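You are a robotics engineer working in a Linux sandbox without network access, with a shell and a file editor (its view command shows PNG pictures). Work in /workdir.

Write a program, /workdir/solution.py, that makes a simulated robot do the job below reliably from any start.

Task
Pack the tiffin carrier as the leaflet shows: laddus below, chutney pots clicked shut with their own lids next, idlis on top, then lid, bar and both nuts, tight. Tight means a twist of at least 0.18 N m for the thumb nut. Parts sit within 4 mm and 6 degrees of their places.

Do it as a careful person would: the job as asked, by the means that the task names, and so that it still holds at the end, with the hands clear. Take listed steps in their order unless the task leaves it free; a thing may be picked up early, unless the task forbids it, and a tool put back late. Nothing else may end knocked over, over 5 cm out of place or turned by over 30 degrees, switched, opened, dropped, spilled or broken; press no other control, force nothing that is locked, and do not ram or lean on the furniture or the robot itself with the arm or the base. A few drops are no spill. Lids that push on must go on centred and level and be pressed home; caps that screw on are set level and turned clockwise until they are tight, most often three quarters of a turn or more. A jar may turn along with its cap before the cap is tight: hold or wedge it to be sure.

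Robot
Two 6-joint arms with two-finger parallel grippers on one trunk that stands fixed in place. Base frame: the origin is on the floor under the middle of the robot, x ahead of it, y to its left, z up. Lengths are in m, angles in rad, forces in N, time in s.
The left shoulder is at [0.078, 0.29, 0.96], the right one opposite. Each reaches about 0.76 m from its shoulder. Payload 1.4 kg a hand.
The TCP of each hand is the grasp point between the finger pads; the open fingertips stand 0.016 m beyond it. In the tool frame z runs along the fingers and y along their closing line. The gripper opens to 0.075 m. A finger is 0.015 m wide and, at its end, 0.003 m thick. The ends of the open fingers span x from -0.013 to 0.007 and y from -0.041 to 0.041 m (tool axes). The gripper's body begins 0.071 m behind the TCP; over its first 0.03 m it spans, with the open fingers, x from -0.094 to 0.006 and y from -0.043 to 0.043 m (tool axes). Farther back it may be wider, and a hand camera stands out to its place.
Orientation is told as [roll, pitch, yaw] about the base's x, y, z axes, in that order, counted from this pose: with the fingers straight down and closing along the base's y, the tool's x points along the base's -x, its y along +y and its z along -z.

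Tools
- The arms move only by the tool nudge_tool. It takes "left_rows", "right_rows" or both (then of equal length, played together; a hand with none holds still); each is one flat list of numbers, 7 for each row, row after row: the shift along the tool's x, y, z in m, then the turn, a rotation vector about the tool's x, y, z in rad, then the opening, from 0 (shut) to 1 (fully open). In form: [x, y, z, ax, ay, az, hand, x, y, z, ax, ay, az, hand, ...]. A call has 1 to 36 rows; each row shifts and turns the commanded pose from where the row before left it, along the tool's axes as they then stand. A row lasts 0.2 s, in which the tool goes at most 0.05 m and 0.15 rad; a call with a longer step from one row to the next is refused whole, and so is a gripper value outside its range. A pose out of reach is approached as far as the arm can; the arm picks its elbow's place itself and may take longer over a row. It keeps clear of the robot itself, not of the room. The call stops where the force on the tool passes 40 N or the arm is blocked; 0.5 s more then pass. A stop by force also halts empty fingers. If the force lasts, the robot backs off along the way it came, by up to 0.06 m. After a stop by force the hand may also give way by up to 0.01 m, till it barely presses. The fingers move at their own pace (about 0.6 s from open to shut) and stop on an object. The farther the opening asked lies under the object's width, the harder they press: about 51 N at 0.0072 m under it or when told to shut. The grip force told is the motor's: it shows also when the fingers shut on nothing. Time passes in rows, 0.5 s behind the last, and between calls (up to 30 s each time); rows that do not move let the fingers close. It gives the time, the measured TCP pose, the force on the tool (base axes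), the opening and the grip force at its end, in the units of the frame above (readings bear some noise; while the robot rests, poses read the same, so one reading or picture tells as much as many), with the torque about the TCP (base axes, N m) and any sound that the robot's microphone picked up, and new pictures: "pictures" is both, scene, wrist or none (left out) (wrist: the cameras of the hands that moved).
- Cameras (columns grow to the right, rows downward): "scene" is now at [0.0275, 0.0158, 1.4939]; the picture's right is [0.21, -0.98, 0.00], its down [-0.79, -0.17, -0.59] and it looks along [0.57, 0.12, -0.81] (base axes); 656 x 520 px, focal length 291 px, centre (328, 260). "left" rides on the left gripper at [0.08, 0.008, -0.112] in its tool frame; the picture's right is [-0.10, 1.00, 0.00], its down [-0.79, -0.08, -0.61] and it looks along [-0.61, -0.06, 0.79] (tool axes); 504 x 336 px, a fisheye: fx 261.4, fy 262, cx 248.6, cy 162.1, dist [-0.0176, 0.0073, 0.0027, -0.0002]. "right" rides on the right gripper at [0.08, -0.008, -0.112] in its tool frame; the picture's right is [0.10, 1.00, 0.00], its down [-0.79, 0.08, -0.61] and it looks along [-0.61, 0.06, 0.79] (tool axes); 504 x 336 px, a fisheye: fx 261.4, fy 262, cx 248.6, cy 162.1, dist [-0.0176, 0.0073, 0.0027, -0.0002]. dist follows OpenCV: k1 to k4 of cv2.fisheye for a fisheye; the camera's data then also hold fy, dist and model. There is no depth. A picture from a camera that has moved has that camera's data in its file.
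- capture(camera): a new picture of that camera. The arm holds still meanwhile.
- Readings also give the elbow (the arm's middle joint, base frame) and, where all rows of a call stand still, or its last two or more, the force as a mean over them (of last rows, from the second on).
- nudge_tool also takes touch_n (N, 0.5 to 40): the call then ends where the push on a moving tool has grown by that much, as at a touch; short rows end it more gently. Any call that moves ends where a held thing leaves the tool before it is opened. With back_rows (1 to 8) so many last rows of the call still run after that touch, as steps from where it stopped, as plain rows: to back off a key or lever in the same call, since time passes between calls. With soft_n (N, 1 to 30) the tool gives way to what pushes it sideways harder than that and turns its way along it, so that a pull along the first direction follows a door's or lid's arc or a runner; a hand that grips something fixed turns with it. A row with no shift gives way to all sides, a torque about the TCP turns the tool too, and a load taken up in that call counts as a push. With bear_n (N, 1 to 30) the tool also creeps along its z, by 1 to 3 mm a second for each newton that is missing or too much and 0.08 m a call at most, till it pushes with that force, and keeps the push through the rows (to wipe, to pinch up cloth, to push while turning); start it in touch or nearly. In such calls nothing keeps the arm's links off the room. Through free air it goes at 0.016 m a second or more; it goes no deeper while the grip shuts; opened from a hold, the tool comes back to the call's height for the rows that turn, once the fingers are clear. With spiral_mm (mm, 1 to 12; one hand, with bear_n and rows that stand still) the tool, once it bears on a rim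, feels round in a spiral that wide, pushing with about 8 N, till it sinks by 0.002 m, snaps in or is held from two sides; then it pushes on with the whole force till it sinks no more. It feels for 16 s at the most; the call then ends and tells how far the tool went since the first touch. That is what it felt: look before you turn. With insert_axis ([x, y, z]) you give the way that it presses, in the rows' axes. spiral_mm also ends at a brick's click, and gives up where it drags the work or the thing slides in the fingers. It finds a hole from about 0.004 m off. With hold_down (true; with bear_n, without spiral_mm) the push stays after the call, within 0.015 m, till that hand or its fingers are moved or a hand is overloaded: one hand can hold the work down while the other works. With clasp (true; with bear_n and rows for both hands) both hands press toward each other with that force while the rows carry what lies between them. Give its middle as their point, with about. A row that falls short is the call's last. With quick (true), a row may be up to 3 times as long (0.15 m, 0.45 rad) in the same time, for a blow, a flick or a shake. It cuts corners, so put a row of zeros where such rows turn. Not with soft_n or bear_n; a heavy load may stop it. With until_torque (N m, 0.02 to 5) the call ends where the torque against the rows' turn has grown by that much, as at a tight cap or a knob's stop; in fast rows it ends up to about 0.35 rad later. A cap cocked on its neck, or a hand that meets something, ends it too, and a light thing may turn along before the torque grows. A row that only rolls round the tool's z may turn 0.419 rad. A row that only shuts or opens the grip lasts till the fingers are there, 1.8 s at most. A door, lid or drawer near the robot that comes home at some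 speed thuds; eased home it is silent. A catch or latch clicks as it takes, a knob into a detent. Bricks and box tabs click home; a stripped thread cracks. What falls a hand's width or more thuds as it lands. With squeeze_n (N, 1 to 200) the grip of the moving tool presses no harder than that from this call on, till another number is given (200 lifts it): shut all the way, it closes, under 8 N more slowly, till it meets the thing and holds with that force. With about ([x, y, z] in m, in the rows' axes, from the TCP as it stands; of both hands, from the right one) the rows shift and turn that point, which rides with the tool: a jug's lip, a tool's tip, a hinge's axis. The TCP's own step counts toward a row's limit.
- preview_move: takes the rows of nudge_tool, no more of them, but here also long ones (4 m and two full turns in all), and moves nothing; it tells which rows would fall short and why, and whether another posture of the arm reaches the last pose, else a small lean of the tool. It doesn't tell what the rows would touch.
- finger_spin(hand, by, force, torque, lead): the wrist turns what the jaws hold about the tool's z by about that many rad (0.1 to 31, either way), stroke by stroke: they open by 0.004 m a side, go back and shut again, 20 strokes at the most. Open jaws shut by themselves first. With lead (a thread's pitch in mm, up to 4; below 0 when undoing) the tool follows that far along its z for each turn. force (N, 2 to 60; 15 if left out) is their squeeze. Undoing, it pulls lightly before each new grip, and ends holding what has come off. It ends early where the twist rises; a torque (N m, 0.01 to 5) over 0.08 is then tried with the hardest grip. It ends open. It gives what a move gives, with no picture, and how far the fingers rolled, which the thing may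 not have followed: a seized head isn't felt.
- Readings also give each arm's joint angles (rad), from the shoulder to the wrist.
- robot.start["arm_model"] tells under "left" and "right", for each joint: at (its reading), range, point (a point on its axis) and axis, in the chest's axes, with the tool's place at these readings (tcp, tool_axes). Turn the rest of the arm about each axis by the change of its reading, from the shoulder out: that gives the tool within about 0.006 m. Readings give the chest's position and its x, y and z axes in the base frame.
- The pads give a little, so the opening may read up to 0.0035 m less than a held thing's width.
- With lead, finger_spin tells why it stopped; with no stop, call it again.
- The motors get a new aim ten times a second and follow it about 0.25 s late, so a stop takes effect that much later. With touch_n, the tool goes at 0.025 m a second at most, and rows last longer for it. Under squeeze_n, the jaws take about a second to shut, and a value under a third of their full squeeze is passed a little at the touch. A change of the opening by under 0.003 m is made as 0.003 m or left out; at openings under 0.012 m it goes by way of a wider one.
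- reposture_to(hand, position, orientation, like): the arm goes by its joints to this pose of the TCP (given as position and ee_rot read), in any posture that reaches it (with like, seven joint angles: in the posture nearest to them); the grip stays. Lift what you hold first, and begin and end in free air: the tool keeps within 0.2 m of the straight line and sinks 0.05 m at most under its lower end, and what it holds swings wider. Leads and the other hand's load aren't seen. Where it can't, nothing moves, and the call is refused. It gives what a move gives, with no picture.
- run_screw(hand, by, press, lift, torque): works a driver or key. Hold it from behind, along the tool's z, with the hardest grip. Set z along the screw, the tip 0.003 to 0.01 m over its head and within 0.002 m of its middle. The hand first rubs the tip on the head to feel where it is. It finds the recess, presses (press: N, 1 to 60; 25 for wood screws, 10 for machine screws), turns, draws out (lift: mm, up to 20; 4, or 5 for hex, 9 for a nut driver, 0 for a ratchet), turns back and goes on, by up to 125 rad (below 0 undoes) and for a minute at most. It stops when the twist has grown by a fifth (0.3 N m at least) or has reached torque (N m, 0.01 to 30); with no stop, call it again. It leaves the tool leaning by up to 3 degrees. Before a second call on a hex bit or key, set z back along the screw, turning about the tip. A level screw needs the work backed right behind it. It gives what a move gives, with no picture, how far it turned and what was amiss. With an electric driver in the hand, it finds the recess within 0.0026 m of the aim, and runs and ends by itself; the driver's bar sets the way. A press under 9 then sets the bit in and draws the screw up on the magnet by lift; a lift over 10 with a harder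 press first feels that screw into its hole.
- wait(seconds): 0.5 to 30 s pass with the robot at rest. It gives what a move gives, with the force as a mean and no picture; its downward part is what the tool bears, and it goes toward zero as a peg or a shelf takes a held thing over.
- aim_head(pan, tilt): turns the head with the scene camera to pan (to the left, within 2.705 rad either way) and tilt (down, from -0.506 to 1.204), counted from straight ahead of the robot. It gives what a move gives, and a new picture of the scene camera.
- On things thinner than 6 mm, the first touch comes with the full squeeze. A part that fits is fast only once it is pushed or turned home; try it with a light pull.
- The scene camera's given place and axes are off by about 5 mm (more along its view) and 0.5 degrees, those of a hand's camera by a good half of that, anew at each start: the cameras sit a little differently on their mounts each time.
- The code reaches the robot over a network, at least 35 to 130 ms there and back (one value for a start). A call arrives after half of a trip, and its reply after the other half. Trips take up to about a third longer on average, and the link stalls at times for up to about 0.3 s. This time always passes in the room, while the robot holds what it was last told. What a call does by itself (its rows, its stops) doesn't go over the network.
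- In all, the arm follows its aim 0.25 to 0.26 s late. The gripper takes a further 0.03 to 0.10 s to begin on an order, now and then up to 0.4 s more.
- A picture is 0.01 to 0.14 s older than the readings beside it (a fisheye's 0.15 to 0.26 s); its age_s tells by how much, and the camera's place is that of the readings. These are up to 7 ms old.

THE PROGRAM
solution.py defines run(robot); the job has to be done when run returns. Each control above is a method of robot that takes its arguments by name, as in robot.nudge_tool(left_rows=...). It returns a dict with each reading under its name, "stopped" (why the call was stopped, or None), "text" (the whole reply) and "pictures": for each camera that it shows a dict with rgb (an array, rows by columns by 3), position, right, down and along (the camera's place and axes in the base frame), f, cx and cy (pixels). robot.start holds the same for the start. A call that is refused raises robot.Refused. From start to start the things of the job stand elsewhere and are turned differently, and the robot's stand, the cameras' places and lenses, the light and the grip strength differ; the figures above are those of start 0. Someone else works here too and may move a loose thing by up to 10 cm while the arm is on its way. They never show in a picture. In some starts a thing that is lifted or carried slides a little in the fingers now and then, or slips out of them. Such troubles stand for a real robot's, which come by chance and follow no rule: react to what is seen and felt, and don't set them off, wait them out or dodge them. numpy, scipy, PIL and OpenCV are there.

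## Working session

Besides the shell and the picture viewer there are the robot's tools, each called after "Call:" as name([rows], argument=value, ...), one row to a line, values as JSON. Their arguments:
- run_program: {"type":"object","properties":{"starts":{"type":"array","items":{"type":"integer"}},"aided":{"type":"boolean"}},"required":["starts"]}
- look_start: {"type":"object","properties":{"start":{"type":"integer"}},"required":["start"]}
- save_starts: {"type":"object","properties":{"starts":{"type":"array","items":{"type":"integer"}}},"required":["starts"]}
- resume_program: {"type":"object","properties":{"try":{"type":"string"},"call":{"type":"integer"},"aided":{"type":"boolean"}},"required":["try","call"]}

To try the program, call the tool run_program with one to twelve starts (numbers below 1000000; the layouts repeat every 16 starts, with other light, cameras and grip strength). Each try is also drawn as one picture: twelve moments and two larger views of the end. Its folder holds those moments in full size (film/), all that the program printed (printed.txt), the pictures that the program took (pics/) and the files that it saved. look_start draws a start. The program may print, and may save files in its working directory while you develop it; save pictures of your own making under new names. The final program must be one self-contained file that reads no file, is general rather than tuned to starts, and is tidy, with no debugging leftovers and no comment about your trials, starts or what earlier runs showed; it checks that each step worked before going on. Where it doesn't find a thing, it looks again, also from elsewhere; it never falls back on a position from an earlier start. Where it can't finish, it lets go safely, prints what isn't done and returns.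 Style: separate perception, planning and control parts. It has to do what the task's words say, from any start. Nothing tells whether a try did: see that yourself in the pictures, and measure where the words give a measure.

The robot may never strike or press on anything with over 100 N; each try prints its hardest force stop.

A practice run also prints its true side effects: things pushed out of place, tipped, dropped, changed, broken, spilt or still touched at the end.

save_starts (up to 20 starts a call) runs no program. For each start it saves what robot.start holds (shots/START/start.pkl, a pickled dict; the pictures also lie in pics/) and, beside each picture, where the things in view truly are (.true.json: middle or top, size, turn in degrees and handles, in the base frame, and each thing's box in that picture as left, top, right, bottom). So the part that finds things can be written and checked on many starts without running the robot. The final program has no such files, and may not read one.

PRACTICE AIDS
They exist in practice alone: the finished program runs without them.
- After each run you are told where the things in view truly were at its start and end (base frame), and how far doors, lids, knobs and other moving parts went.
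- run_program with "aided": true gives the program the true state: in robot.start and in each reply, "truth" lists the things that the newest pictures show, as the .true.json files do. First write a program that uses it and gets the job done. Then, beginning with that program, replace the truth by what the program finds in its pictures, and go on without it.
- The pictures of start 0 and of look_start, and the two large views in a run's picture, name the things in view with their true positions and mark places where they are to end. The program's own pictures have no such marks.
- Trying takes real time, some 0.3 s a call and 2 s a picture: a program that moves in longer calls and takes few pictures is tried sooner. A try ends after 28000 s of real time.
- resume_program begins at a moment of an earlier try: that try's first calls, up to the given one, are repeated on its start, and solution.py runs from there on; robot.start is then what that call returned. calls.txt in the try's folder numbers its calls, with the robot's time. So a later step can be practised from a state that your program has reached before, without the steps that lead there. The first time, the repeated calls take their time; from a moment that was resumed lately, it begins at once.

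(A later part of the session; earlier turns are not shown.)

```bash
cd /workdir && cat src/j_pack.py
```

```text
# =====================================================================================
# The steps of the leaflet.
# =====================================================================================

SNUG_TWIST, TIGHT_TWIST = 0.12, 0.30
IDLE_TURN, BACK_TURN = 0.16, 2.0
NUT_OPENING = Nut.width + Nut.release
GRIPPING = Tolerance(0.0012, 0.002, 0.04, 0.15)


class Packer(Handler):
    def __init__(self, robot):
        super().__init__(robot)
        self.stack = []         # what has been threaded on the rods
        self.nuts = {}          # by the side of their rod
        self.tight = set()      # the hands whose nut has been felt to be tight

    def to_do(self, kind, colour=None):
        """The things of a kind that are yet to be packed; one that lies amiss in the carrier comes first."""
        things = [thing for thing in self.world.all(kind) if not thing.done and colour in (None, thing.part.colour)]
        return [thing for thing in things if thing.packed] or things

    def sort_tins(self):
        self.planner.unknown_top = TABLE_Z
        tins = sorted(self.world.all(Tin), key=lambda tin: -self.seat_votes.get(tin, 0.0))
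        for tin in tins:
            tin.part = PotTin() if tin is tins[0] else DividedTin()

    def table_edge(self, y):
        """How far ahead the table begins."""
        world, picture = self.world, self.overview()
        first_tray = min(tray.pose[0, 3] for tray in self.trays.values()) - TRAY_HALF_X
        places, wood, free = world.top_view(picture, "wood", np.array([first_tray - 0.04, y, TABLE_Z]), 0.09)
        wooden = wood.sum(1) > 0.8 * free.sum(1) + 10
        return places[wooden.argmax(), 0, 0] + 0.01 if wooden.any() else first_tray

    def work_spot(self):
        """Where both arms reach over the frame."""
        y = max(apply(self.trays["right"].pose, [-0.13, TRAY_HALF_Y, 0])[1] + 0.085, -0.06)
        spot = np.array([max(self.table_edge(y) + 0.07, 0.27), y, TABLE_Z])
        return flat_pose(*spot, bearing(spot - self.world.arms["right"].kin.shoulder) - np.pi / 2)

    def place_frame(self):
        frame, goal = self.frame, Goal(None, self.work_spot(), 0.03)
        for _ in range(4):
            distance, angle = min((gap(frame.pose @ T, goal.pose) for T in frame.part.turns()), key=lambda g: g[1])
            if distance < 0.015 and angle < 0.15 and not frame.holder:
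                return
            name = frame.holder or max(HANDS, key=lambda name: self.planner.best_hold(name, [frame], [goal])[0])
            hand = self.use(name)
            self.set_down(hand, self.fetch(hand, [frame], [goal])[1])
        raise Setback("the frame does not stay where it is put")

    def thread(self, name, kind):
        """Puts a tin, the lid or the bar on the rods, down onto what is there."""
        hand, things = self.use(name), self.to_do(kind)
        part = things[0].part
        z = PLATE_H + TIN_STEP * min(len(self.stack), 3) + (LID_EAR_Z if kind is Bar else 0.0)
        mouth, holes = ROD_TOP - part.hole - z, grid([-ROD_X, ROD_X], [0], [part.hole])
        thing, goal = self.fetch(hand, things, [Goal(self.frame, pose(p=EZ * z), mouth + 0.014)])
        self.approach(hand, goal)
        self.enter(hand, goal, mouth, holes)
        self.lower(hand, goal, FAIR, 0.003)
        for covered in self.carrier():
            covered.covered = not covered.part.period
        self.leave(hand, goal, np.array([0.001, 0.001, 0.0015, 0.015, 0.015, 0.012]))
        self.approve(thing, goal)
        self.stack.append(thing)

    def add_food(self, kind):
        """Puts a laddu or an idli into the free quarter of the top tin that is hardest to reach."""
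        hand, tin, things = self.use("right"), self.stack[-1], self.to_do(kind)
        part = things[0].part
        taken = [apply(inverse(tin.pose), thing.pose[:3, 3]) for thing in self.world.all(kind) if thing.done]
        places = [place for place in FOOD_RING * heading((np.arange(4) + 0.5) * np.pi / 2)
                  if not any((np.sign(place[:2]) == np.sign(other[:2])).all() for other in taken)]
        rests = [Goal(tin, pose(p=place + EZ * TIN_FLOOR), 0.0) for place in places]
        if things[0].packed and any(self.sits_at(things[0], rest) for rest in rests):
            things[0].done = True
            return
        quarters = [[Goal(tin, pose(p=place + EZ * (TIN_FLOOR + drop)), TIN_H + 0.004, 0.5 * drop)
                     for drop in part.drops] for place in places]
        goals = min(quarters, key=lambda g: self.planner.goal_ease(hand.name, part, g[1], part.holds(), things).max())
        thing, goal = self.fetch(hand, things, goals)
        self.approach(hand, goal)
        self.lower(hand, goal, LOOSE, 0.0)
        hand.settle(hand.bringing(goal.pose), LOOSE, thing.pose[:3, 3], 8)
        if np.hypot(*(self.world.where(thing) - goal.pose)[:2, 3]) > 0.0025:
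            raise Setback(f"the {thing} does not get to its place")
        drop = goal.offset[2, 3] - TIN_FLOOR
        rest = goal.moved(pose(p=-EZ * drop))
        self.leave(hand, rest, np.array([0.002, 0.002, 0.001, 0.0, 0.0, 0.0]), drop + 0.003)
        self.approve(thing, rest)

    def add_pot(self, colour):
        hand, tin = self.use("right"), self.stack[-1]
        side = np.sign(tin.pose[1, 0]) * (1 if colour == "green" else -1)
        goals = [Goal(tin, pose(p=[side * SEAT_X, 0, TIN_FLOOR]), TIN_H + 0.008)]
        pot, goal = self.fetch(hand, self.to_do(Pot, colour), goals)
        self.approach(hand, goal)
        self.lower(hand, goal, FAIR, 0.002)
        self.leave(hand, goal, np.array([0.001, 0.001, 0.001, 0.01, 0.01, 0.0]), 0.0025)
        self.approve(pot, goal)

    def close_pot(self, colour):
        """Sets a pot's own lid on it, and presses it till it clicks."""
        hand, (cap,) = self.use("right"), self.to_do(Cap, colour)
        pot = next(pot for pot in self.world.all(Pot) if pot.part.colour == colour)
        if not (hand.clicked and cap.packed):
            hand.clicked = False
            self.set_cap(hand, cap, pot)
            self.click(hand, cap, pot)
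        if not hand.clicked:
            raise Setback(f"the {cap} did not click")
        cap.done = True

    def set_cap(self, hand, cap, pot):
        _, goal = self.fetch(hand, [cap], [Goal(pot, pose(p=EZ * (POT_H - CAP_SKIRT)), 0.045)])
        if pot.covered:
            pot.covered = False
            self.world.loosen([pot], on_level(0.0015, 0.0))
        self.approach(hand, goal)
        self.dip_through(hand, goal, CAP_SKIRT, 0.003, 0.0025, CENTRED, cap.pose[:3, 3])
        pot.covered = True
        self.leave(hand, goal, np.array([0.001, 0.001, 0.002, 0.03, 0.03, 0.0]), CAP_SKIRT + 0.003)

    def click(self, hand, cap, pot):
        """Presses on the middle of a pot's lid with the shut fingers, harder each time."""
        if lean_of(cap.pose) > 0.12:
            raise Setback(f"the {cap} lies askew")
        push = inverse(cap.pose) @ self.planner.best_push(hand.name, apply(cap.pose, EZ * CAP_H), [pot, cap])
        hand.opening = 0.0
        self.hover(hand, lambda: shifted(cap.pose @ push, 0.025 * EZ))
        hand.straight(shifted(cap.pose @ push, 0.004 * EZ))
        hand.settle(shifted(cap.pose @ push, 0.003 * EZ), LOOSE, FINGERTIP[0], 5)
        hand.straight(shifted(cap.pose @ push, -0.002 * EZ), 0.004, free=False)
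        for force in (12, 20, 26, 32, 36):
            if not hand.clicked:
                hand.press(force, FINGERTIP[0])
        hand.come_out()
        self.world.loosen([cap], np.array([0.0005, 0.0005, 0.002, 0.02, 0.02, 0.0]))
        self.look(hand, 2)

    # ---- the nuts ----

    def add_nut(self, side):
        """Sets a nut on a rod, where it slides down to the thread."""
        hand, self.frame.part = self.use("right"), StackedFrame()
        rod = Goal(self.frame, pose(p=[side * ROD_X, 0, ROD_TOP - NUT_SLIDE]), NUT_SLIDE + 0.017)
        nut, goal = self.fetch(hand, self.to_do(Nut), [rod])
        self.approach(hand, goal)
        self.planner.rod_views.append(-hand.at[:3, 0])
        self.enter(hand, goal, NUT_SLIDE, np.zeros((1, 3)))
        self.nuts[side] = nut
        hand.let_go()
        self.world.put(nut, goal.pose, np.array([0.001, 0.001, 0.001, 0.01, 0.01, 0.0]), self.frame)
        nut.done = True

    def nut_gap(self, nut):
        """How far a nut has yet to go down its rod."""
        return nut.pose[2, 3] - (self.frame.pose[2, 3] + ROD_TOP - NUT_SLIDE - NUT_TRAVEL)

    def reach_round(self, hand, nut, hold):
        """Brings the open fingers round a nut; gives the point of the hand that lies on its axis."""
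        point = inverse(hold)[:3, 3]
        hand.relax()
        hand.set_grip(NUT_OPENING, hand.squeeze)
        if np.linalg.norm(apply(hand.at, point) - nut.pose[:3, 3]) < 0.012:
            hand.spin(hand_coordinates(nut.pose @ hold)[5] - hand_coordinates(hand.at)[5], point)
            hand.relax()
        else:
            self.world.loosen(self.world.group(self.frame), on_level(0.002, 0.01))
            self.hover(hand, lambda: shifted(nut.pose @ hold, EZ * HOVER))
        hand.way_out = (nut.pose @ hold)[2, 3] + HOVER
        distance, angle = gap(hand.at, nut.pose @ hold)
        if distance > 0.003 or angle > 0.07:
            hand.straight(nut.pose @ hold)
        self.world.loosen(self.world.group(self.frame), on_level(0.001, 0.01))
        self.look(hand)
        hand.settle(nut.pose @ hold, GRIPPING, point, 3)
        return point

    def pinch_nut(self, hand, nut, squeeze):
        hand.set_grip(0.0, squeeze)
        if not hand.grips(nut.part):
            raise Missing(nut)

    def run_down(self, side, spare, last=False):
        """Turns a nut, stroke by stroke, till it bears on the bar or is only a spare distance short of it."""
        if side not in self.nuts or not self.nuts[side].done:
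            self.add_nut(side)
        nut, stops, turned = self.nuts[side], 0, 0.0
        hand = self.use(self.planner.turning_hand(nut))
        while self.nut_gap(nut) > spare:
            if turned > 10 * 2 * np.pi:
                raise Setback("the nut does not go down its rod")
            hold, angle = self.planner.stroke(hand.name, nut, NUT_OPENING, np.pi)
            point = self.reach_round(hand, nut, hold)
            self.pinch_nut(hand, nut, LIGHT_SQUEEZE)
            turned += max(angle, 1.5)
            try:
                hand.spin(-angle, point, 3.0, until_torque=SNUG_TWIST)
            except Stopped:
                stops += 1
                if self.nut_gap(nut) < 0.0015 * stops:
                    return None if last else self.ease_off(hand, nut)
            else:
                nut.pose, stops = shifted(nut.pose, -EZ * PITCH * angle / (2 * np.pi)), 0
            self.world.loosen([nut], np.array([0, 0, 0.0002, 0, 0, 0]))

    def ease_off(self, hand, nut):
        """Turns a nut back a little: while it alone bears on the bar, the stack leans and the laddus roll."""
        hold, angle = self.planner.stroke(hand.name, nut, NUT_OPENING, BACK_TURN)
        point = self.reach_round(hand, nut, flat_pose(0, 0, 0, -angle) @ hold)
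        self.pinch_nut(hand, nut, LIGHT_SQUEEZE)
        hand.spin(angle, point, 3.0)

    def stand_by(self, hand, nut, other_nut):
        """Gets a hand ready to hold the carrier by a nut, out of the way of the hand that is to turn the other."""
        self.busy = hand
        hand.come_out()
        self.reach_round(hand, nut, self.planner.steadying_hold(hand.name, nut, NUT_OPENING, other_nut.pose[:3, 3]))

    def tighten(self, name):
        """One hand turns the nut on its side till the twist, beyond that of the empty hand, is well over
        what is asked. The other hand holds the other nut, so that the carrier does not turn along."""
        nuts = dict(zip(HANDS, sorted(self.nuts.values(), key=lambda nut: -nut.pose[1, 3])))
        hand, helper = self.hands[name], self.hands[other_hand(name)]
        nut, anchor = nuts[name], nuts[helper.name]
        self.stand_by(helper, anchor, nut)
        self.busy = hand
        hand.come_out()
        for stroke in range(8):
            hold, angle = self.planner.stroke(name, nut, NUT_OPENING, 1.4)
            point = self.reach_round(hand, nut, hold)
            idle = np.mean([twist for _, twist in hand.wind(point, IDLE_TURN)][2:])
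            hand.relax()
            self.pinch_nut(helper, anchor, FULL_SQUEEZE)
            self.pinch_nut(hand, nut, FULL_SQUEEZE)
            twists = [0.0, 0.0]
            for turned, twist in hand.wind(point, angle - IDLE_TURN, idle, anchor.pose[:3, 3]):
                twists.append(twist)
                if stroke or turned > 0.35:
                    self.tight.discard(helper.name)
                if np.median(twists[-3:]) > TIGHT_TWIST:
                    self.tight.add(name)
                    break
            for each in (hand, helper):
                each.relax()
                each.set_grip(NUT_OPENING)
            if name in self.tight:
                return
        raise Setback("the nut does not get tight")

    def tighten_nuts(self):
        """Tightens the nuts in turn: one that has gone far may have eased the other."""
        self.park_both()
        for name in ("right", "left") * 4:
            if name not in self.tight:
                self.tighten(name)
        if len(self.tight) < 2:
            raise Setback("the nuts do not stay tight")

    def steps(self):
        """What is to be done, in the order of the leaflet: a name, a method and its arguments."""
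        colours = ("green", "red")
        return ([("finding the trays and the frame", self.find_layout)]
                + [(f"finding the parts on the {side}", self.survey, side) for side in ("right", "left")]
                + [("telling the tins apart", self.sort_tins), ("setting the frame ready", self.place_frame),
                   ("the bottom tin", self.thread, "left", DividedTin)]
                + [(f"laddu {count}", self.add_food, Laddu) for count in range(1, 5)]
                + [("the pot tin", self.thread, "left", PotTin)]
                + [(f"the {colour} pot", self.add_pot, colour) for colour in colours]
                + [(f"the {colour} pot's lid", self.close_pot, colour) for colour in colours]
                + [("the top tin", self.thread, "left", DividedTin)]
                + [(f"idli {count}", self.add_food, Idli) for count in range(1, 5)]
                + [("the lid", self.thread, "left", Lid), ("the bar", self.thread, "right", Bar)]
                + [("the first nut", self.run_down, 1, 0.002), ("the second nut", self.run_down, -1, -0.002)]
                + [("running the first nut down", self.run_down, 1, -0.002, True)]
                + [("tightening the nuts", self.tighten_nuts)])


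def run(robot):
    packer = Packer(robot)
    steps = packer.steps()
    try:
        while steps:
            packer.persist(*steps[0][1:])
            steps.pop(0)
        print("the tiffin carrier is packed")
    except Exception as trouble:
        print(f"{trouble}; not done: " + ", ".join(name for name, *_ in steps))
    packer.withdraw()
```

```bash
cd /workdir && cat src/g_control.py && sed -n 50,300p src/i_steps.py
```

```text
# =====================================================================================
# Control. The joints are soft and stick: long moves lead each joint by its friction,
# and the last millimetre is made with short pulses.
# =====================================================================================

STIFFNESS = np.array([80.0, 80.0, 80.0, 10.0, 10.0, 10.0])
LAG = np.array([0.0, 0.0, 0.0, 0.08, 0.08, 0.08])
ROW_TIME, MOST_ROWS, ROW_DIGITS = 0.2, 36, 4
ROW_STEP = np.array([0.046, 0.138])     # the longest shift and turn in one row
WIND_STEP = 0.025
JOINT_SETS = grid(*[[0, 1]] * 6)[1:]


class Friction:
    """Learns for each joint how far its aim must lead it: a bias, and a band to either side."""

    def __init__(self, kin):
        self.kin = kin
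        self.state = np.zeros((6, 2))
        self.doubt = np.tile(np.eye(2) * 0.005 ** 2, (6, 1, 1))
        self.stick = np.zeros((6, 3))       # what a pulse needs on top of that, by its direction

    def band(self, q):
        torques = np.abs(self.kin.weight_torques(q))
        return np.array([0.008, 0.005, 0.010, 0.019, 0.019, 0.015]) + torques * [0, 0.0022, 0.001, 0.004, 0.004, 0]

    def lead(self, q, side):
        return self.state[:, 0] + side * (self.band(q) + self.state[:, 1])

    def pulse(self, q, step):
        side = np.sign(step)
        return self.lead(q, 1.1 * side) + side * self.stick[np.arange(6), side.astype(int)] + step / 0.9

    def learn_move(self, q, side, lead, travel):
        self.doubt += np.diag([(0.0003 + 0.002 * travel) ** 2, (0.0002 + 0.0015 * travel) ** 2])
        self.stick *= np.exp(-20 * travel)
        H = np.stack([np.ones(6), side], 1)
        spread = np.einsum("jab,jb->ja", self.doubt, H)
        gain = spread / ((spread * H).sum(1) + 0.002 ** 2)[:, None] * np.abs(side)[:, None]
        self.state += gain * np.clip(lead - self.lead(q, side), -0.008, 0.008)[:, None]
        self.doubt -= gain[:, :, None] * spread[:, None, :]

    def learn_pulse(self, step, moved):
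        side = np.sign(step)
        short = side * (step - moved)
        short = np.where(side * moved < 0.4 * np.abs(step), np.maximum(short, 0.0025), short)
        index = np.arange(6), side.astype(int)
        change = 0.55 * np.abs(side) * np.clip(short, -0.006, 0.006)
        self.stick[index] = np.clip(self.stick[index] + change, -0.012, 0.014)


class Tolerance:
    """How exactly a point that rides with the hand is to be placed."""

    def __init__(self, across, height, lean, yaw, down=-EZ):
        self.limits = np.array([across, across, height, lean, lean, yaw])
        self.weights = np.diag(1 / self.limits)
        self.weights[:2, 2] = down[:2] / across

    def along(self, down):
        """The same, for a point that will go on down at a slant."""
        return Tolerance(*self.limits[[0, 2, 3, 5]], down)

    def error(self, at, goal, point):
        shift = apply(goal, point) - apply(at, point)
        return self.weights @ np.r_[shift, turn_vector(goal[:3, :3] @ at[:3, :3].T)]

    def allows(self, at, goal, point):
        error = self.error(at, goal, point)
        return max(np.hypot(*error[:2]), *np.abs(error[2:])) < 1


class Hand:
    def __init__(self, robot, world, planner, name):
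        self.robot, self.world, self.planner, self.name = robot, world, planner, name
        self.arm = world.arms[name]
        self.friction = Friction(self.arm.kin)
        self.aim = self.arm.q       # joint angles of the commanded pose
        self.rounding = np.eye(4)   # by which the commanded pose differs from that of the aim
        self.in_step = False        # whether aim is known to be what the robot was told
        self.opening = MAX_OPENING  # as commanded
        self.squeeze = FULL_SQUEEZE
        self.reply = robot.start
        self.pinching = False       # whether the fingers are shut on something
        self.clicked = False        # whether a lid has been heard to snap shut
        self.way_out = None         # height to which the hand must rise before it goes anywhere else

    @property
    def at(self):
        return self.arm.tool()

    @property
    def width(self):
        return self.arm.opening

    @property
    def held(self):
        return next((thing for thing in self.world.things if thing.holder == self.name), None)

    # ---- calls ----

    def take_readings(self, reply, way=()):
        self.reply = reply
        self.clicked |= "snap" in reply["text"]
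        for name, arm in self.world.arms.items():
            arm.read(reply, way if name == self.name else ())

    def synchronise(self):
        """Makes the commanded pose a known one: where the hand is."""
        T = self.arm.kin.tool(self.arm.q)
        c = [float(v) for v in hand_coordinates(T)]
        self.aim, self.rounding = self.arm.q, np.eye(4)
        try:
            self.take_readings(self.robot.reposture_to(hand=self.name, position=c[:3], orientation=c[3:],
                                                       like=[float(v) for v in np.insert(self.arm.q, 2, 0.0)]))
            self.in_step = True
        except self.robot.Refused:
            self.in_step = False

    def in_rows(self, first, last):
        """Joint angles from the first to the last, with no more than a row's step from each to the next."""
        count = 1
        while True:
            between = np.linspace(first, last, count + 1)
            T = self.arm.kin.tool(between)
            excess = np.max([gap(*pair) for pair in zip(T, T[1:])] / ROW_STEP)
            if excess < 1:
                return between
            count = int(count * excess) + 1

    def send(self, aims, way=(), **options):
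        """Plays joint aims, one a row. Raises a Setback if the robot stops short."""
        limits, rows, last, rounding = self.arm.kin.limits, [], self.aim, self.rounding
        for aim in np.clip(aims, limits[:, 0] + 0.003, limits[:, 1] - 0.003):
            between = self.in_rows(last, aim)
            T = self.arm.kin.tool(between)
            for before, after, passed in zip(T, T[1:], between[1:]):
                row = np.round(move_of(inverse(before @ rounding) @ after), ROW_DIGITS)
                rounding = inverse(after) @ before @ rounding @ small_move(row)
                rows.append((row, passed, rounding))
            last = aim
        batches = np.array_split(np.arange(len(rows)), (len(rows) - 1) // MOST_ROWS + 1)
        for batch in batches:
            flat = [float(v) for i in batch for v in (*rows[i][0], self.opening / MAX_OPENING)]
            try:
                reply = self.robot.nudge_tool(**{self.name + "_rows": flat}, **options)
            except self.robot.Refused as refusal:
                self.in_step = False
                raise Setback(f"the {self.name} hand's move was refused: {refusal}")
            short = "out of reach" in reply["text"] or "commanded pose is now" in reply["text"]
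            stopped = reply["stopped"] or short and "it fell short"
            self.take_readings(reply, way if batch is batches[-1] and not stopped else ())
            self.aim, self.rounding = rows[batch[-1]][1:]
            self.pinching = self.opening == 0 and self.width > 0.003
            if stopped:
                self.aim, self.in_step = self.arm.q, False
                raise Stopped(f"the {self.name} hand was stopped: {stopped}")
            if self.has_lost_load():
                raise Setback(f"the {self.held} slipped out of the {self.name} hand")

    # ---- moves ----

    def exert(self, q, force, point, torque=np.zeros(3)):
        """Lead of the joints with which a point of the hand pushes with a force, and turns with a torque."""
        T, P, A = self.arm.kin.chain(q)
        lever = (T[..., :3, :3] @ point + T[..., :3, 3])[..., None, :] - P
        return ((np.cross(lever, force) + torque) * A).sum(-1) / STIFFNESS

    def bearing_load(self, q):
        """Lead of the joints that carries what the hand holds."""
        thing = self.held
        return self.exert(q, thing.part.weight * EZ, thing.pose[:3, 3]) if thing else 0 * q

    def relaxed(self, q):
        """The aim at which no joint strains against its friction."""
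        return q + self.friction.lead(q, 0) + self.bearing_load(q)

    def joint_way(self, poses):
        """The readings that take the real hand through poses."""
        arm, way, flank = self.arm, [self.arm.q], self.arm.side
        for T in poses:
            flank = arm.side_after(flank, arm.solve(T, flank) - way[-1])
            way.append(arm.solve(T, flank))
            if arm.kin.slack(way[-1]) < -0.07:
                raise Setback(f"the {self.name} hand cannot reach that far")
        return np.array(way)

    def follow(self, poses, free=True):
        """Takes the real hand through poses, one a row; free says that it touches nothing."""
        self.follow_joints(self.joint_way(poses), free)

    def aims_along(self, way):
        """A smoothed way, the side toward which each joint moves on it, and the aims that lead along it."""
        way = np.vstack([way, way[-1], way[-1]])
        way[1:-1] = (way[:-2] + 2 * way[1:-1] + way[2:]) / 4
        steps, sides = np.diff(way, axis=0), [np.zeros(6)]
        for before, step in zip([steps[0], *steps], steps):
            turning = (before * sides[-1] > 0.003) & (step * sides[-1] < 0)
            sides.append(np.clip(sides[-1] + np.where(turning, 0, step / 0.0015), -1, 1))
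        way, sides = way[1:], np.array(sides[1:])
        return way, sides, way + self.friction.lead(way, sides) + self.bearing_load(way) + LAG * steps / ROW_TIME

    def follow_joints(self, way, free=True):
        before, (way, sides, aims) = self.arm.q, self.aims_along(way)
        steps = np.diff(way, axis=0, prepend=[before])
        self.send(np.vstack([aims, aims[-1], self.relaxed(way[-1])]), way[:-4])
        steady = (np.abs(sides[-7:].sum(0)) == len(sides[-7:])) & (np.abs(steps[-8:].sum(0)) > 0.006) & free
        self.friction.learn_move(self.arm.q, sides[-1] * steady, aims[-1] - self.bearing_load(way[-1]) - self.arm.q,
                                 min(np.linalg.norm(way[-1] - before), 1.0))

    def go(self, goal, pace=0.028):
        """Goes to a pose by a clear way."""
        self.come_out()
        opening = max(self.width, self.opening)
        way = self.planner.route(self.name, self.arm.within_reach(goal), opening)
        self.follow(self.planner.timed(self.name, way, opening, pace))

    def straight(self, goal, pace=0.012, free=True):
        way = np.array([hand_coordinates(self.at), hand_coordinates(self.arm.within_reach(goal))])
        self.follow(self.planner.timed(self.name, way, self.width, pace), free)

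    def swing(self, point):
        """How a point of the hand moves with the shoulder's pitch."""
        T, P, A = self.arm.kin.chain(self.arm.q)
        return np.cross(A[1], apply(T, point) - P[1])

    def dip(self, depth, point):
        """Lowers a point of the hand by the shoulder alone, so that the other joints stay where they are."""
        steps = np.linspace(0, -depth / self.swing(point)[2], int(abs(depth) / 0.002) + 2)
        self.follow_joints(self.arm.q + steps[:, None] * np.eye(6)[1], False)

    def before_dip(self, goal, depth, point):
        """The pose from which a dip of this depth leads to a goal."""
        _, P, A = self.arm.kin.chain(self.arm.q)
        return turned_about(goal, P[1], A[1] * depth / self.swing(point)[2])

    def spin(self, angle, point, push=0.0, **options):
        """Turns the hand about the upright through one of its points, pushing down; it stays strained."""
        start, steps = self.at, np.r_[0.3, np.ones(int(abs(angle) / 0.125)), 0.5, 0.2]
        poses = [turned_about(start, apply(start, point), EZ * angle * t) for t in np.cumsum(steps) / steps.sum()]
        way, _, aims = self.aims_along(self.joint_way(poses))
        self.send(aims + self.exert(way, -EZ * push, point), way[:-3], **options)

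    def twist(self, point):
        """Clockwise torque of the motors about the upright through a point of the hand, their friction included."""
        lever = -self.at[:3, :3] @ point
        return self.reply[self.name + "_torque"][2] + np.cross(lever, self.reply[self.name + "_ft_force"])[2]

    def wind(self, point, angle, idle=0.0, anchor=None):
        """Turns clockwise about the upright through a point in small steps; after each it yields the angle and the
        twist beyond the idle one. It pushes sideways so that what it turns does not swing round an anchor."""
        start, axis, angles = self.at, apply(self.at, point), np.arange(WIND_STEP, angle, WIND_STEP)
        way, sides, _ = self.aims_along(self.joint_way([turned_about(start, axis, -EZ * a) for a in angles]))
        bracing = np.zeros_like(way)
        if anchor is not None:
            lever = (axis - anchor) * [1, 1, 0]
            bracing[:, :5] = self.exert(way, np.cross(EZ, lever) / (lever @ lever), point, -EZ)[:, :5]
        i, twist = 0, 0.0
        while i < len(angles):
            self.send([way[i] + self.friction.lead(way[i], sides[i]) + bracing[i] * np.clip(twist, 0.0, 0.3)] * 2)
            twist = self.twist(point) - idle
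            yield angles[i], twist
            i += 2 if i > 4 and twist < 0.27 else 1

    def relax(self):
        if not self.in_step:
            self.synchronise()
        self.send([self.relaxed(self.arm.q)])

    def pulse(self, step):
        """Moves joints by a few mrad; those whose step is zero stay put."""
        before = self.arm.q
        aim = before + self.friction.pulse(before, step) + self.bearing_load(before)
        self.send([aim, aim, self.relaxed(before + step)])
        self.friction.learn_pulse(step, self.arm.q - before)

    def best_step(self, error, tolerance, point):
        """The pulse that leaves the least error, seeing that each joint that moves adds scatter."""
        arm = self.arm
        T, P, A = arm.kin.chain(arm.q)
        J = tolerance.weights @ np.vstack([np.cross(A, apply(T, point) - P).T, A.T])
        weights = (J ** 2).sum(0)
        Js = J * JOINT_SETS[:, None, :]
        steps = np.linalg.solve(Js.transpose(0, 2, 1) @ Js + np.diag(0.02 * weights), (error @ Js)[..., None])[..., 0]
        scatter = 0.0007 ** 2 * JOINT_SETS + (0.25 * steps) ** 2
        costs = ((error - steps @ J.T) ** 2).sum(1) + (weights * scatter).sum(1)
        step = np.clip(steps[costs.argmin()], -0.015, 0.015)
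        return step + (arm.side_after(arm.side, np.sign(step)) - arm.side) * arm.errors[ArmModel.PLAY]

    def settle(self, goal, tolerance, point=np.zeros(3), tries=12):
        """Corrects the pose till a point of the hand is within the tolerance."""
        goal, stick, stuck = self.arm.within_reach(goal), self.friction.stick.copy(), 0
        while True:
            error = tolerance.error(self.at, goal, point)
            if tolerance.allows(self.at, goal, point):
                return True
            if stuck == 2:
                self.friction.stick = stick
            if stuck == 2 or tries == 0:
                return False
            self.pulse(self.best_step(error, tolerance, point))
            left, tries = np.linalg.norm(tolerance.error(self.at, goal, point)), tries - 1
            stuck = stuck + 1 if left > max(0.8 * np.linalg.norm(error), 3) else 0

    def set_grip(self, opening, squeeze=FULL_SQUEEZE):
        if not self.in_step:
            self.synchronise()
        self.opening = float(np.clip(opening, 0.0, MAX_OPENING))
        options = {} if squeeze == self.squeeze else {"squeeze_n": squeeze}
        self.squeeze = squeeze
        self.send([self.aim] * 2, **options)

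    def look(self, tries=1):
        picture = self.world.develop(self.name, self.robot.capture(camera=self.name)["pictures"][self.name])
        self.world.observe(picture, tries)
        return picture

    # ---- holding ----

    def bringing(self, T):
        """The pose of the hand that brings what it holds to T."""
        return T @ inverse(self.held.pose)

    def has_lost_load(self):
        gone = "left the tool" in str(self.reply.get("stopped"))
        return bool(self.held) and (gone or self.width < 0.4 * self.held.part.width)

    def grips(self, part):
        return max(part.width - 0.006, 0.4 * part.width) < self.width < part.width + 0.004

    def shut_on(self, thing, hold):
        """Shuts the fingers, which draws the thing to their middle."""
        self.set_grip(0.0, thing.part.squeeze)
        if not self.grips(thing.part):
            raise Setback(f"the {self.name} hand did not get hold of the {thing}")
        thing.home = thing.home if thing.packed else thing.pose
        thing.packed = isinstance(thing.part, Frame)
        self.world.hand_over(thing, self.name)
        thing.pose = shifted(thing.pose, -EY * (thing.pose @ hold)[1, 3])
        self.world.loosen([thing], np.array([0.0004, 0.001, 0.0004, 0.03, 0.015, 0.03]), self.at)

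    def let_go(self):
        """Opens the fingers; where they are hemmed in, a little higher up, so that they do not wedge."""
        thing = self.held
        opening = max(self.width, thing.part.width) + thing.part.release + self.planner.leeway(self.name, thing.part)
        self.world.hand_over(thing, None)
        self.relax()
        for _ in range(4):
            self.set_grip(opening, self.squeeze)
            if self.width > opening - 0.0007:
                return
            self.set_grip(min(self.width - 0.001, opening - 0.003), self.squeeze)
            self.rise(0.004)

    def rise(self, height):
        self.straight(shifted(self.at, EZ * height))

    def come_out(self):
        """Lets go of what the fingers pinch but are not to carry, and rises from where they have reached into."""
        if not self.in_step:
            self.synchronise()
        if self.pinching and not self.held:
            self.relax()
            self.set_grip(self.width + 0.012, self.squeeze)
        if self.way_out is not None:
            self.rise(max(self.way_out - self.at[2, 3], 0.003))
            self.way_out = None

    def press(self, force, point):
        """Pushes down with a point of the hand and eases off again."""
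        q, shares = self.arm.q, (0.15, 0.3, 0.5, 0.7, 0.85, 1, 1, 1, 0.6, 0.3, 0)
        self.send(self.relaxed(q) + np.outer(shares, self.exert(q, -EZ * force, point)))


        return picture

    def locate(self, hand, thing):
        """Looks round for a thing, first from where it would show best if it had stayed put."""
        views = self.planner.poses_facing(hand.name, thing.pose[:3, 3], (0.17, 0.27), hand.opening)
        view = self.planner.clearest(hand.name, views[:30], [thing], hand.opening)
        if view is not None:
            hand.go(view)
            self.look(hand, 3)
            if thing.sight == "seen":
                return
        places = [(thing.pose[:3, 3], 4)] + [(other.pose[:3, 3], 3) for other in (self.trays[hand.name], self.frame)]
        for place, count in places:
            for picture in self.tour(hand, place + 0.02 * EZ, (0.22, 0.36), count):
                if thing.sight == "seen" or self.world.refind(picture, thing, 0.2, place):
                    return
        raise Missing(thing)

    def confirm(self, hand, thing, place):
        """Makes sure that a thing still stands at this place."""
        self.look(hand)
        distance, angle = gap(place, thing.pose)
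        if thing.sight == "missed":
            raise Missing(thing)
        if distance > 0.008 or thing.part.period and angle > 0.12:
            raise Setback(f"the {thing} has been moved")

    def carrier(self):
        return [thing for thing in self.world.things if thing.packed and not thing.covered]

    def hover(self, hand, place, seen=False):
        """Goes to a pose over the carrier, which place() works out, and makes sure that the carrier is there."""
        hand.go(place(), 0.02 if hand.held else 0.028)
        self.look(hand, 2)
        wide = [thing for thing in self.carrier() if thing.part.radius > 0.05]
        if not (seen or any(thing.sight == "seen" for thing in wide)):
            self.locate(hand, max(wide, key=lambda thing: thing.pose[2, 3]))
            hand.go(place(), 0.02)
            self.look(hand, 2)
        hand.way_out = hand.at[2, 3]

    # ---- picking up and putting down ----

    def pick(self, hand, thing, hold, lift):
        place = thing.pose
        hand.come_out()
        hand.opening = min(hand.opening, thing.opening)
        hand.go(shifted(place @ hold, EZ * (lift if thing.packed and not thing.part.period else HOVER)))
        hand.set_grip(thing.opening, hand.squeeze)
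        self.confirm(hand, thing, place)
        hand.way_out = hand.at[2, 3]
        hand.settle(shifted(thing.pose @ hold, EZ * (hand.at - thing.pose @ hold)[2, 3]), COARSE, tries=2)
        hand.straight(shifted(thing.pose @ hold, EZ * 0.001))
        hand.settle(thing.pose @ hold, FAIR, tries=6)
        self.confirm(hand, thing, place)
        if thing.packed:
            hand.way_out = hand.at[2, 3] + lift
        hand.shut_on(thing, hold)
        hand.come_out()
        self.look(hand, 2)

    def fetch(self, hand, things, goals):
        """Picks up one of these things, unless the hand has one; gives it and its goal."""
        if not hand.held:
            self.pick(hand, *self.planner.best_hold(hand.name, things, goals)[1:], goals[0].lift)
        self.goal = self.planner.best_goal(hand.name, hand.held, goals)
        return hand.held, self.goal

    def peek(self, hand, T):
        """Looks past a wide load at the carrier from beside a pose, till a view changes little; tells if it showed."""
        shifts = [r * heading(a) + z * EZ for r, z in ((0.05, 0.005), (0.08, 0.01)) for a in np.arange(12) * np.pi / 6]
        views, seen = np.array([shifted(T, by) for by in shifts]), False
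        for _ in range(3):
            view, before = self.planner.clearest(hand.name, views, self.carrier(), hand.width), self.frame.pose
            if view is None:
                break
            hand.go(view, 0.02)
            self.world.loosen(self.world.group(self.frame), on_level(0.001, 0.01))
            self.look(hand, 3)
            seen |= any(thing.sight == "seen" for thing in self.carrier())
            distance, angle = gap(before, self.frame.pose)
            if distance < 0.0025 and angle < 0.012:
                break
            views = views[np.linalg.norm(views[:, :3, 3] - view[:3, 3], axis=1) > 0.045]
        return seen

    def approach(self, hand, goal):
        """Carries a thing to above its goal."""
        def place():
            return hand.bringing(goal.above(goal.lift))

        self.hover(hand, place, hand.held.part.radius > 0.05 and self.peek(hand, place()))
        hand.settle(place(), ROUGH, hand.held.pose[:3, 3], 4)

    def height(self, thing, goal, points=np.zeros((1, 3))):
        """How high the highest of these points of a thing stands over its place at the goal."""
        return (apply(inverse(goal.pose) @ self.world.where(thing), points) - points)[..., 2].max()

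    def dip_through(self, hand, goal, height, before, beyond, tolerance, point):
        """Takes exact aim with a held thing from a little farther up, and dips it through a height over its goal."""
        def start():
            return hand.before_dip(hand.bringing(goal.above(height)), before, point)

        tolerance = tolerance.along(-hand.swing(point) / hand.swing(point)[2])
        hand.straight(start())
        for _ in range(3):
            self.look(hand, 3)
            if tolerance.allows(hand.at, start(), point):
                break
            hand.settle(start(), tolerance, point)
        if hand.held.sight == "missed":
            raise Setback(f"the {hand.held} has shifted in the fingers")
        hand.dip((apply(hand.at, point) - apply(hand.bringing(goal.above(height)), point))[2] + beyond, point)

    def enter(self, hand, goal, mouth, holes):
        """Brings the holes of a held part over the rods' tips, which it meets this high over its goal."""
        thing, part, misses = hand.held, hand.held.part, []
        point, tolerance = apply(thing.pose, holes.mean(0)), CLOSE if part.period else CENTRED
        view = unit((inverse(goal.pose) @ hand.at)[:3, 0] * [1, 1, 0])
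        for _ in range(4 if part.period else 10):
            aim = goal.moved(pose(p=next_try(misses, part.catch, view)))
            self.world.loosen([self.frame], on_level(0.0004, 0.004) * isinstance(part, Nut))
            self.dip_through(hand, aim, mouth, part.sight, 0.0085, tolerance, point)
            self.look(hand)
            if 0.0025 < mouth - self.height(thing, goal, holes) < 0.006:
                hand.dip(0.004, point)
                self.look(hand)
            if mouth - self.height(thing, goal, holes) > 0.0055:
                return
            misses.append(apply(inverse(goal.pose) @ self.world.where(thing), holes.mean(0)))
            hand.dip(-0.008 - part.sight, point)
        self.world.loosen(self.world.group(self.frame), on_level(0.002, 0.03))
        raise Setback(f"the {thing} does not go onto the rods")

    def lower(self, hand, goal, tolerance, overshoot):
        """Takes a held thing straight down to its goal. In a tin, its mirror images would mislead the eye."""
        thing = hand.held
        hand.straight(hand.bringing(goal.above(0.007)), free=False)
        thing.covered = not thing.part.period
        self.look(hand)
        thing.covered = False
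        hand.settle(hand.bringing(goal.above(0.006)), tolerance, thing.pose[:3, 3], 8)
        hand.straight(hand.bringing(goal.above(-overshoot)), 0.004, free=False)

    def leave(self, hand, goal, spread, drop=0.004):
        """Lets go of a thing that is no higher than this over its goal, and looks where it has come to rest."""
        thing = hand.held
        if self.height(thing, goal) > drop:
            raise Setback(f"the {thing} does not go all the way down")
        hand.let_go()
        thing.placings += 1
        self.world.put(thing, goal.pose, spread, goal.base)
        self.world.loosen(self.world.group(self.frame), on_level(0.0005, 0.004))
        hand.come_out()
        picture = self.look(hand, 2)
        if thing.sight != "seen":
            self.world.regain(picture, thing, 2.5 * spread)
        if thing.sight != "seen":
            self.locate(hand, thing)

    @staticmethod
    def sits_at(thing, goal):
        off, part = move_of(inverse(goal.pose) @ thing.pose), thing.part
        play = part.plays[np.clip(thing.placings, 1, len(part.plays)) - 1]
        return (thing.sight == "seen" and np.hypot(*off[:2]) < play and abs(off[2]) < 0.75 * part.plays[-1]
                and np.linalg.norm(off[3:6 if part.period else 5]) < 0.08)

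    def approve(self, thing, goal):
        """Counts a thing as packed for good, if it is seen to sit at its goal."""
        if not self.sits_at(thing, goal):
            raise Setback(f"the {thing} does not sit right")
        thing.done = True

    def set_down(self, hand, goal):
        """Sets what the hand holds on the table or a tray."""
        thing = hand.held
        hand.go(hand.bringing(goal.above(goal.lift)), 0.016)
        self.look(hand, 2)
        hand.way_out = hand.at[2, 3] + 0.02
        self.lower(hand, goal, ROUGH, 0.002)
        hand.let_go()
        self.world.set_down(thing)
        hand.come_out()
        self.locate(hand, thing)

    def put_back(self, hand):
        self.goal = None
        self.set_down(hand, self.planner.best_goal(hand.name, hand.held, [Goal(None, hand.held.home, HOVER)]))

    # ---- setbacks ----

    def recover(self, setback, let_go):
        """Gets the hands into the open, finds again what has gone missing, and puts a load back if told to."""
        hand, goal, missing = self.busy, self.goal, getattr(setback, "thing", None)
        if hand.has_lost_load():
            missing = hand.held
            if goal and goal.base and np.hypot(*(self.world.where(missing) - goal.pose)[:2, 3]) < 0.015:
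                self.world.put(missing, goal.pose, np.array([0.003, 0.003, 0.003, 0.03, 0.03, 0.0]), goal.base)
            else:
                self.world.set_down(missing)
        for each in self.both_hands():
            each.come_out()
        if missing and not missing.holder:
            self.locate(hand, missing)
        elif hand.held and let_go:
            self.put_back(hand)

    def persist(self, step, *arguments, tries=7):
        """Does a step, and tries it again after setbacks; every other time with a fresh hold."""
        setback = None
        for attempt in range(tries):
            try:
                if setback:
                    self.recover(setback, attempt % 2 == 0)
                return step(*arguments)
            except Setback as latest:
                print(latest)
                setback = latest
        raise setback

    def withdraw(self):
        """Puts back what a hand still holds, or else opens it low over where that came from, and parks both hands."""
        def clear():
            self.recover(None, True)
            self.park_both()

        def give_up():
            hand = self.busy
            if hand.held:
                hand.go(hand.bringing(shifted(hand.held.home, 0.003 * EZ)), 0.012)
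                hand.let_go()
            for hand in self.hands.values():
                hand.set_grip(MAX_OPENING if hand.way_out is None else hand.width + 0.012)
                hand.rise(0.05)

        for attempt in (clear, clear, clear, give_up):
            try:
                return attempt()
            except Exception as trouble:
                print(f"the hands are not clear: {trouble}")
```

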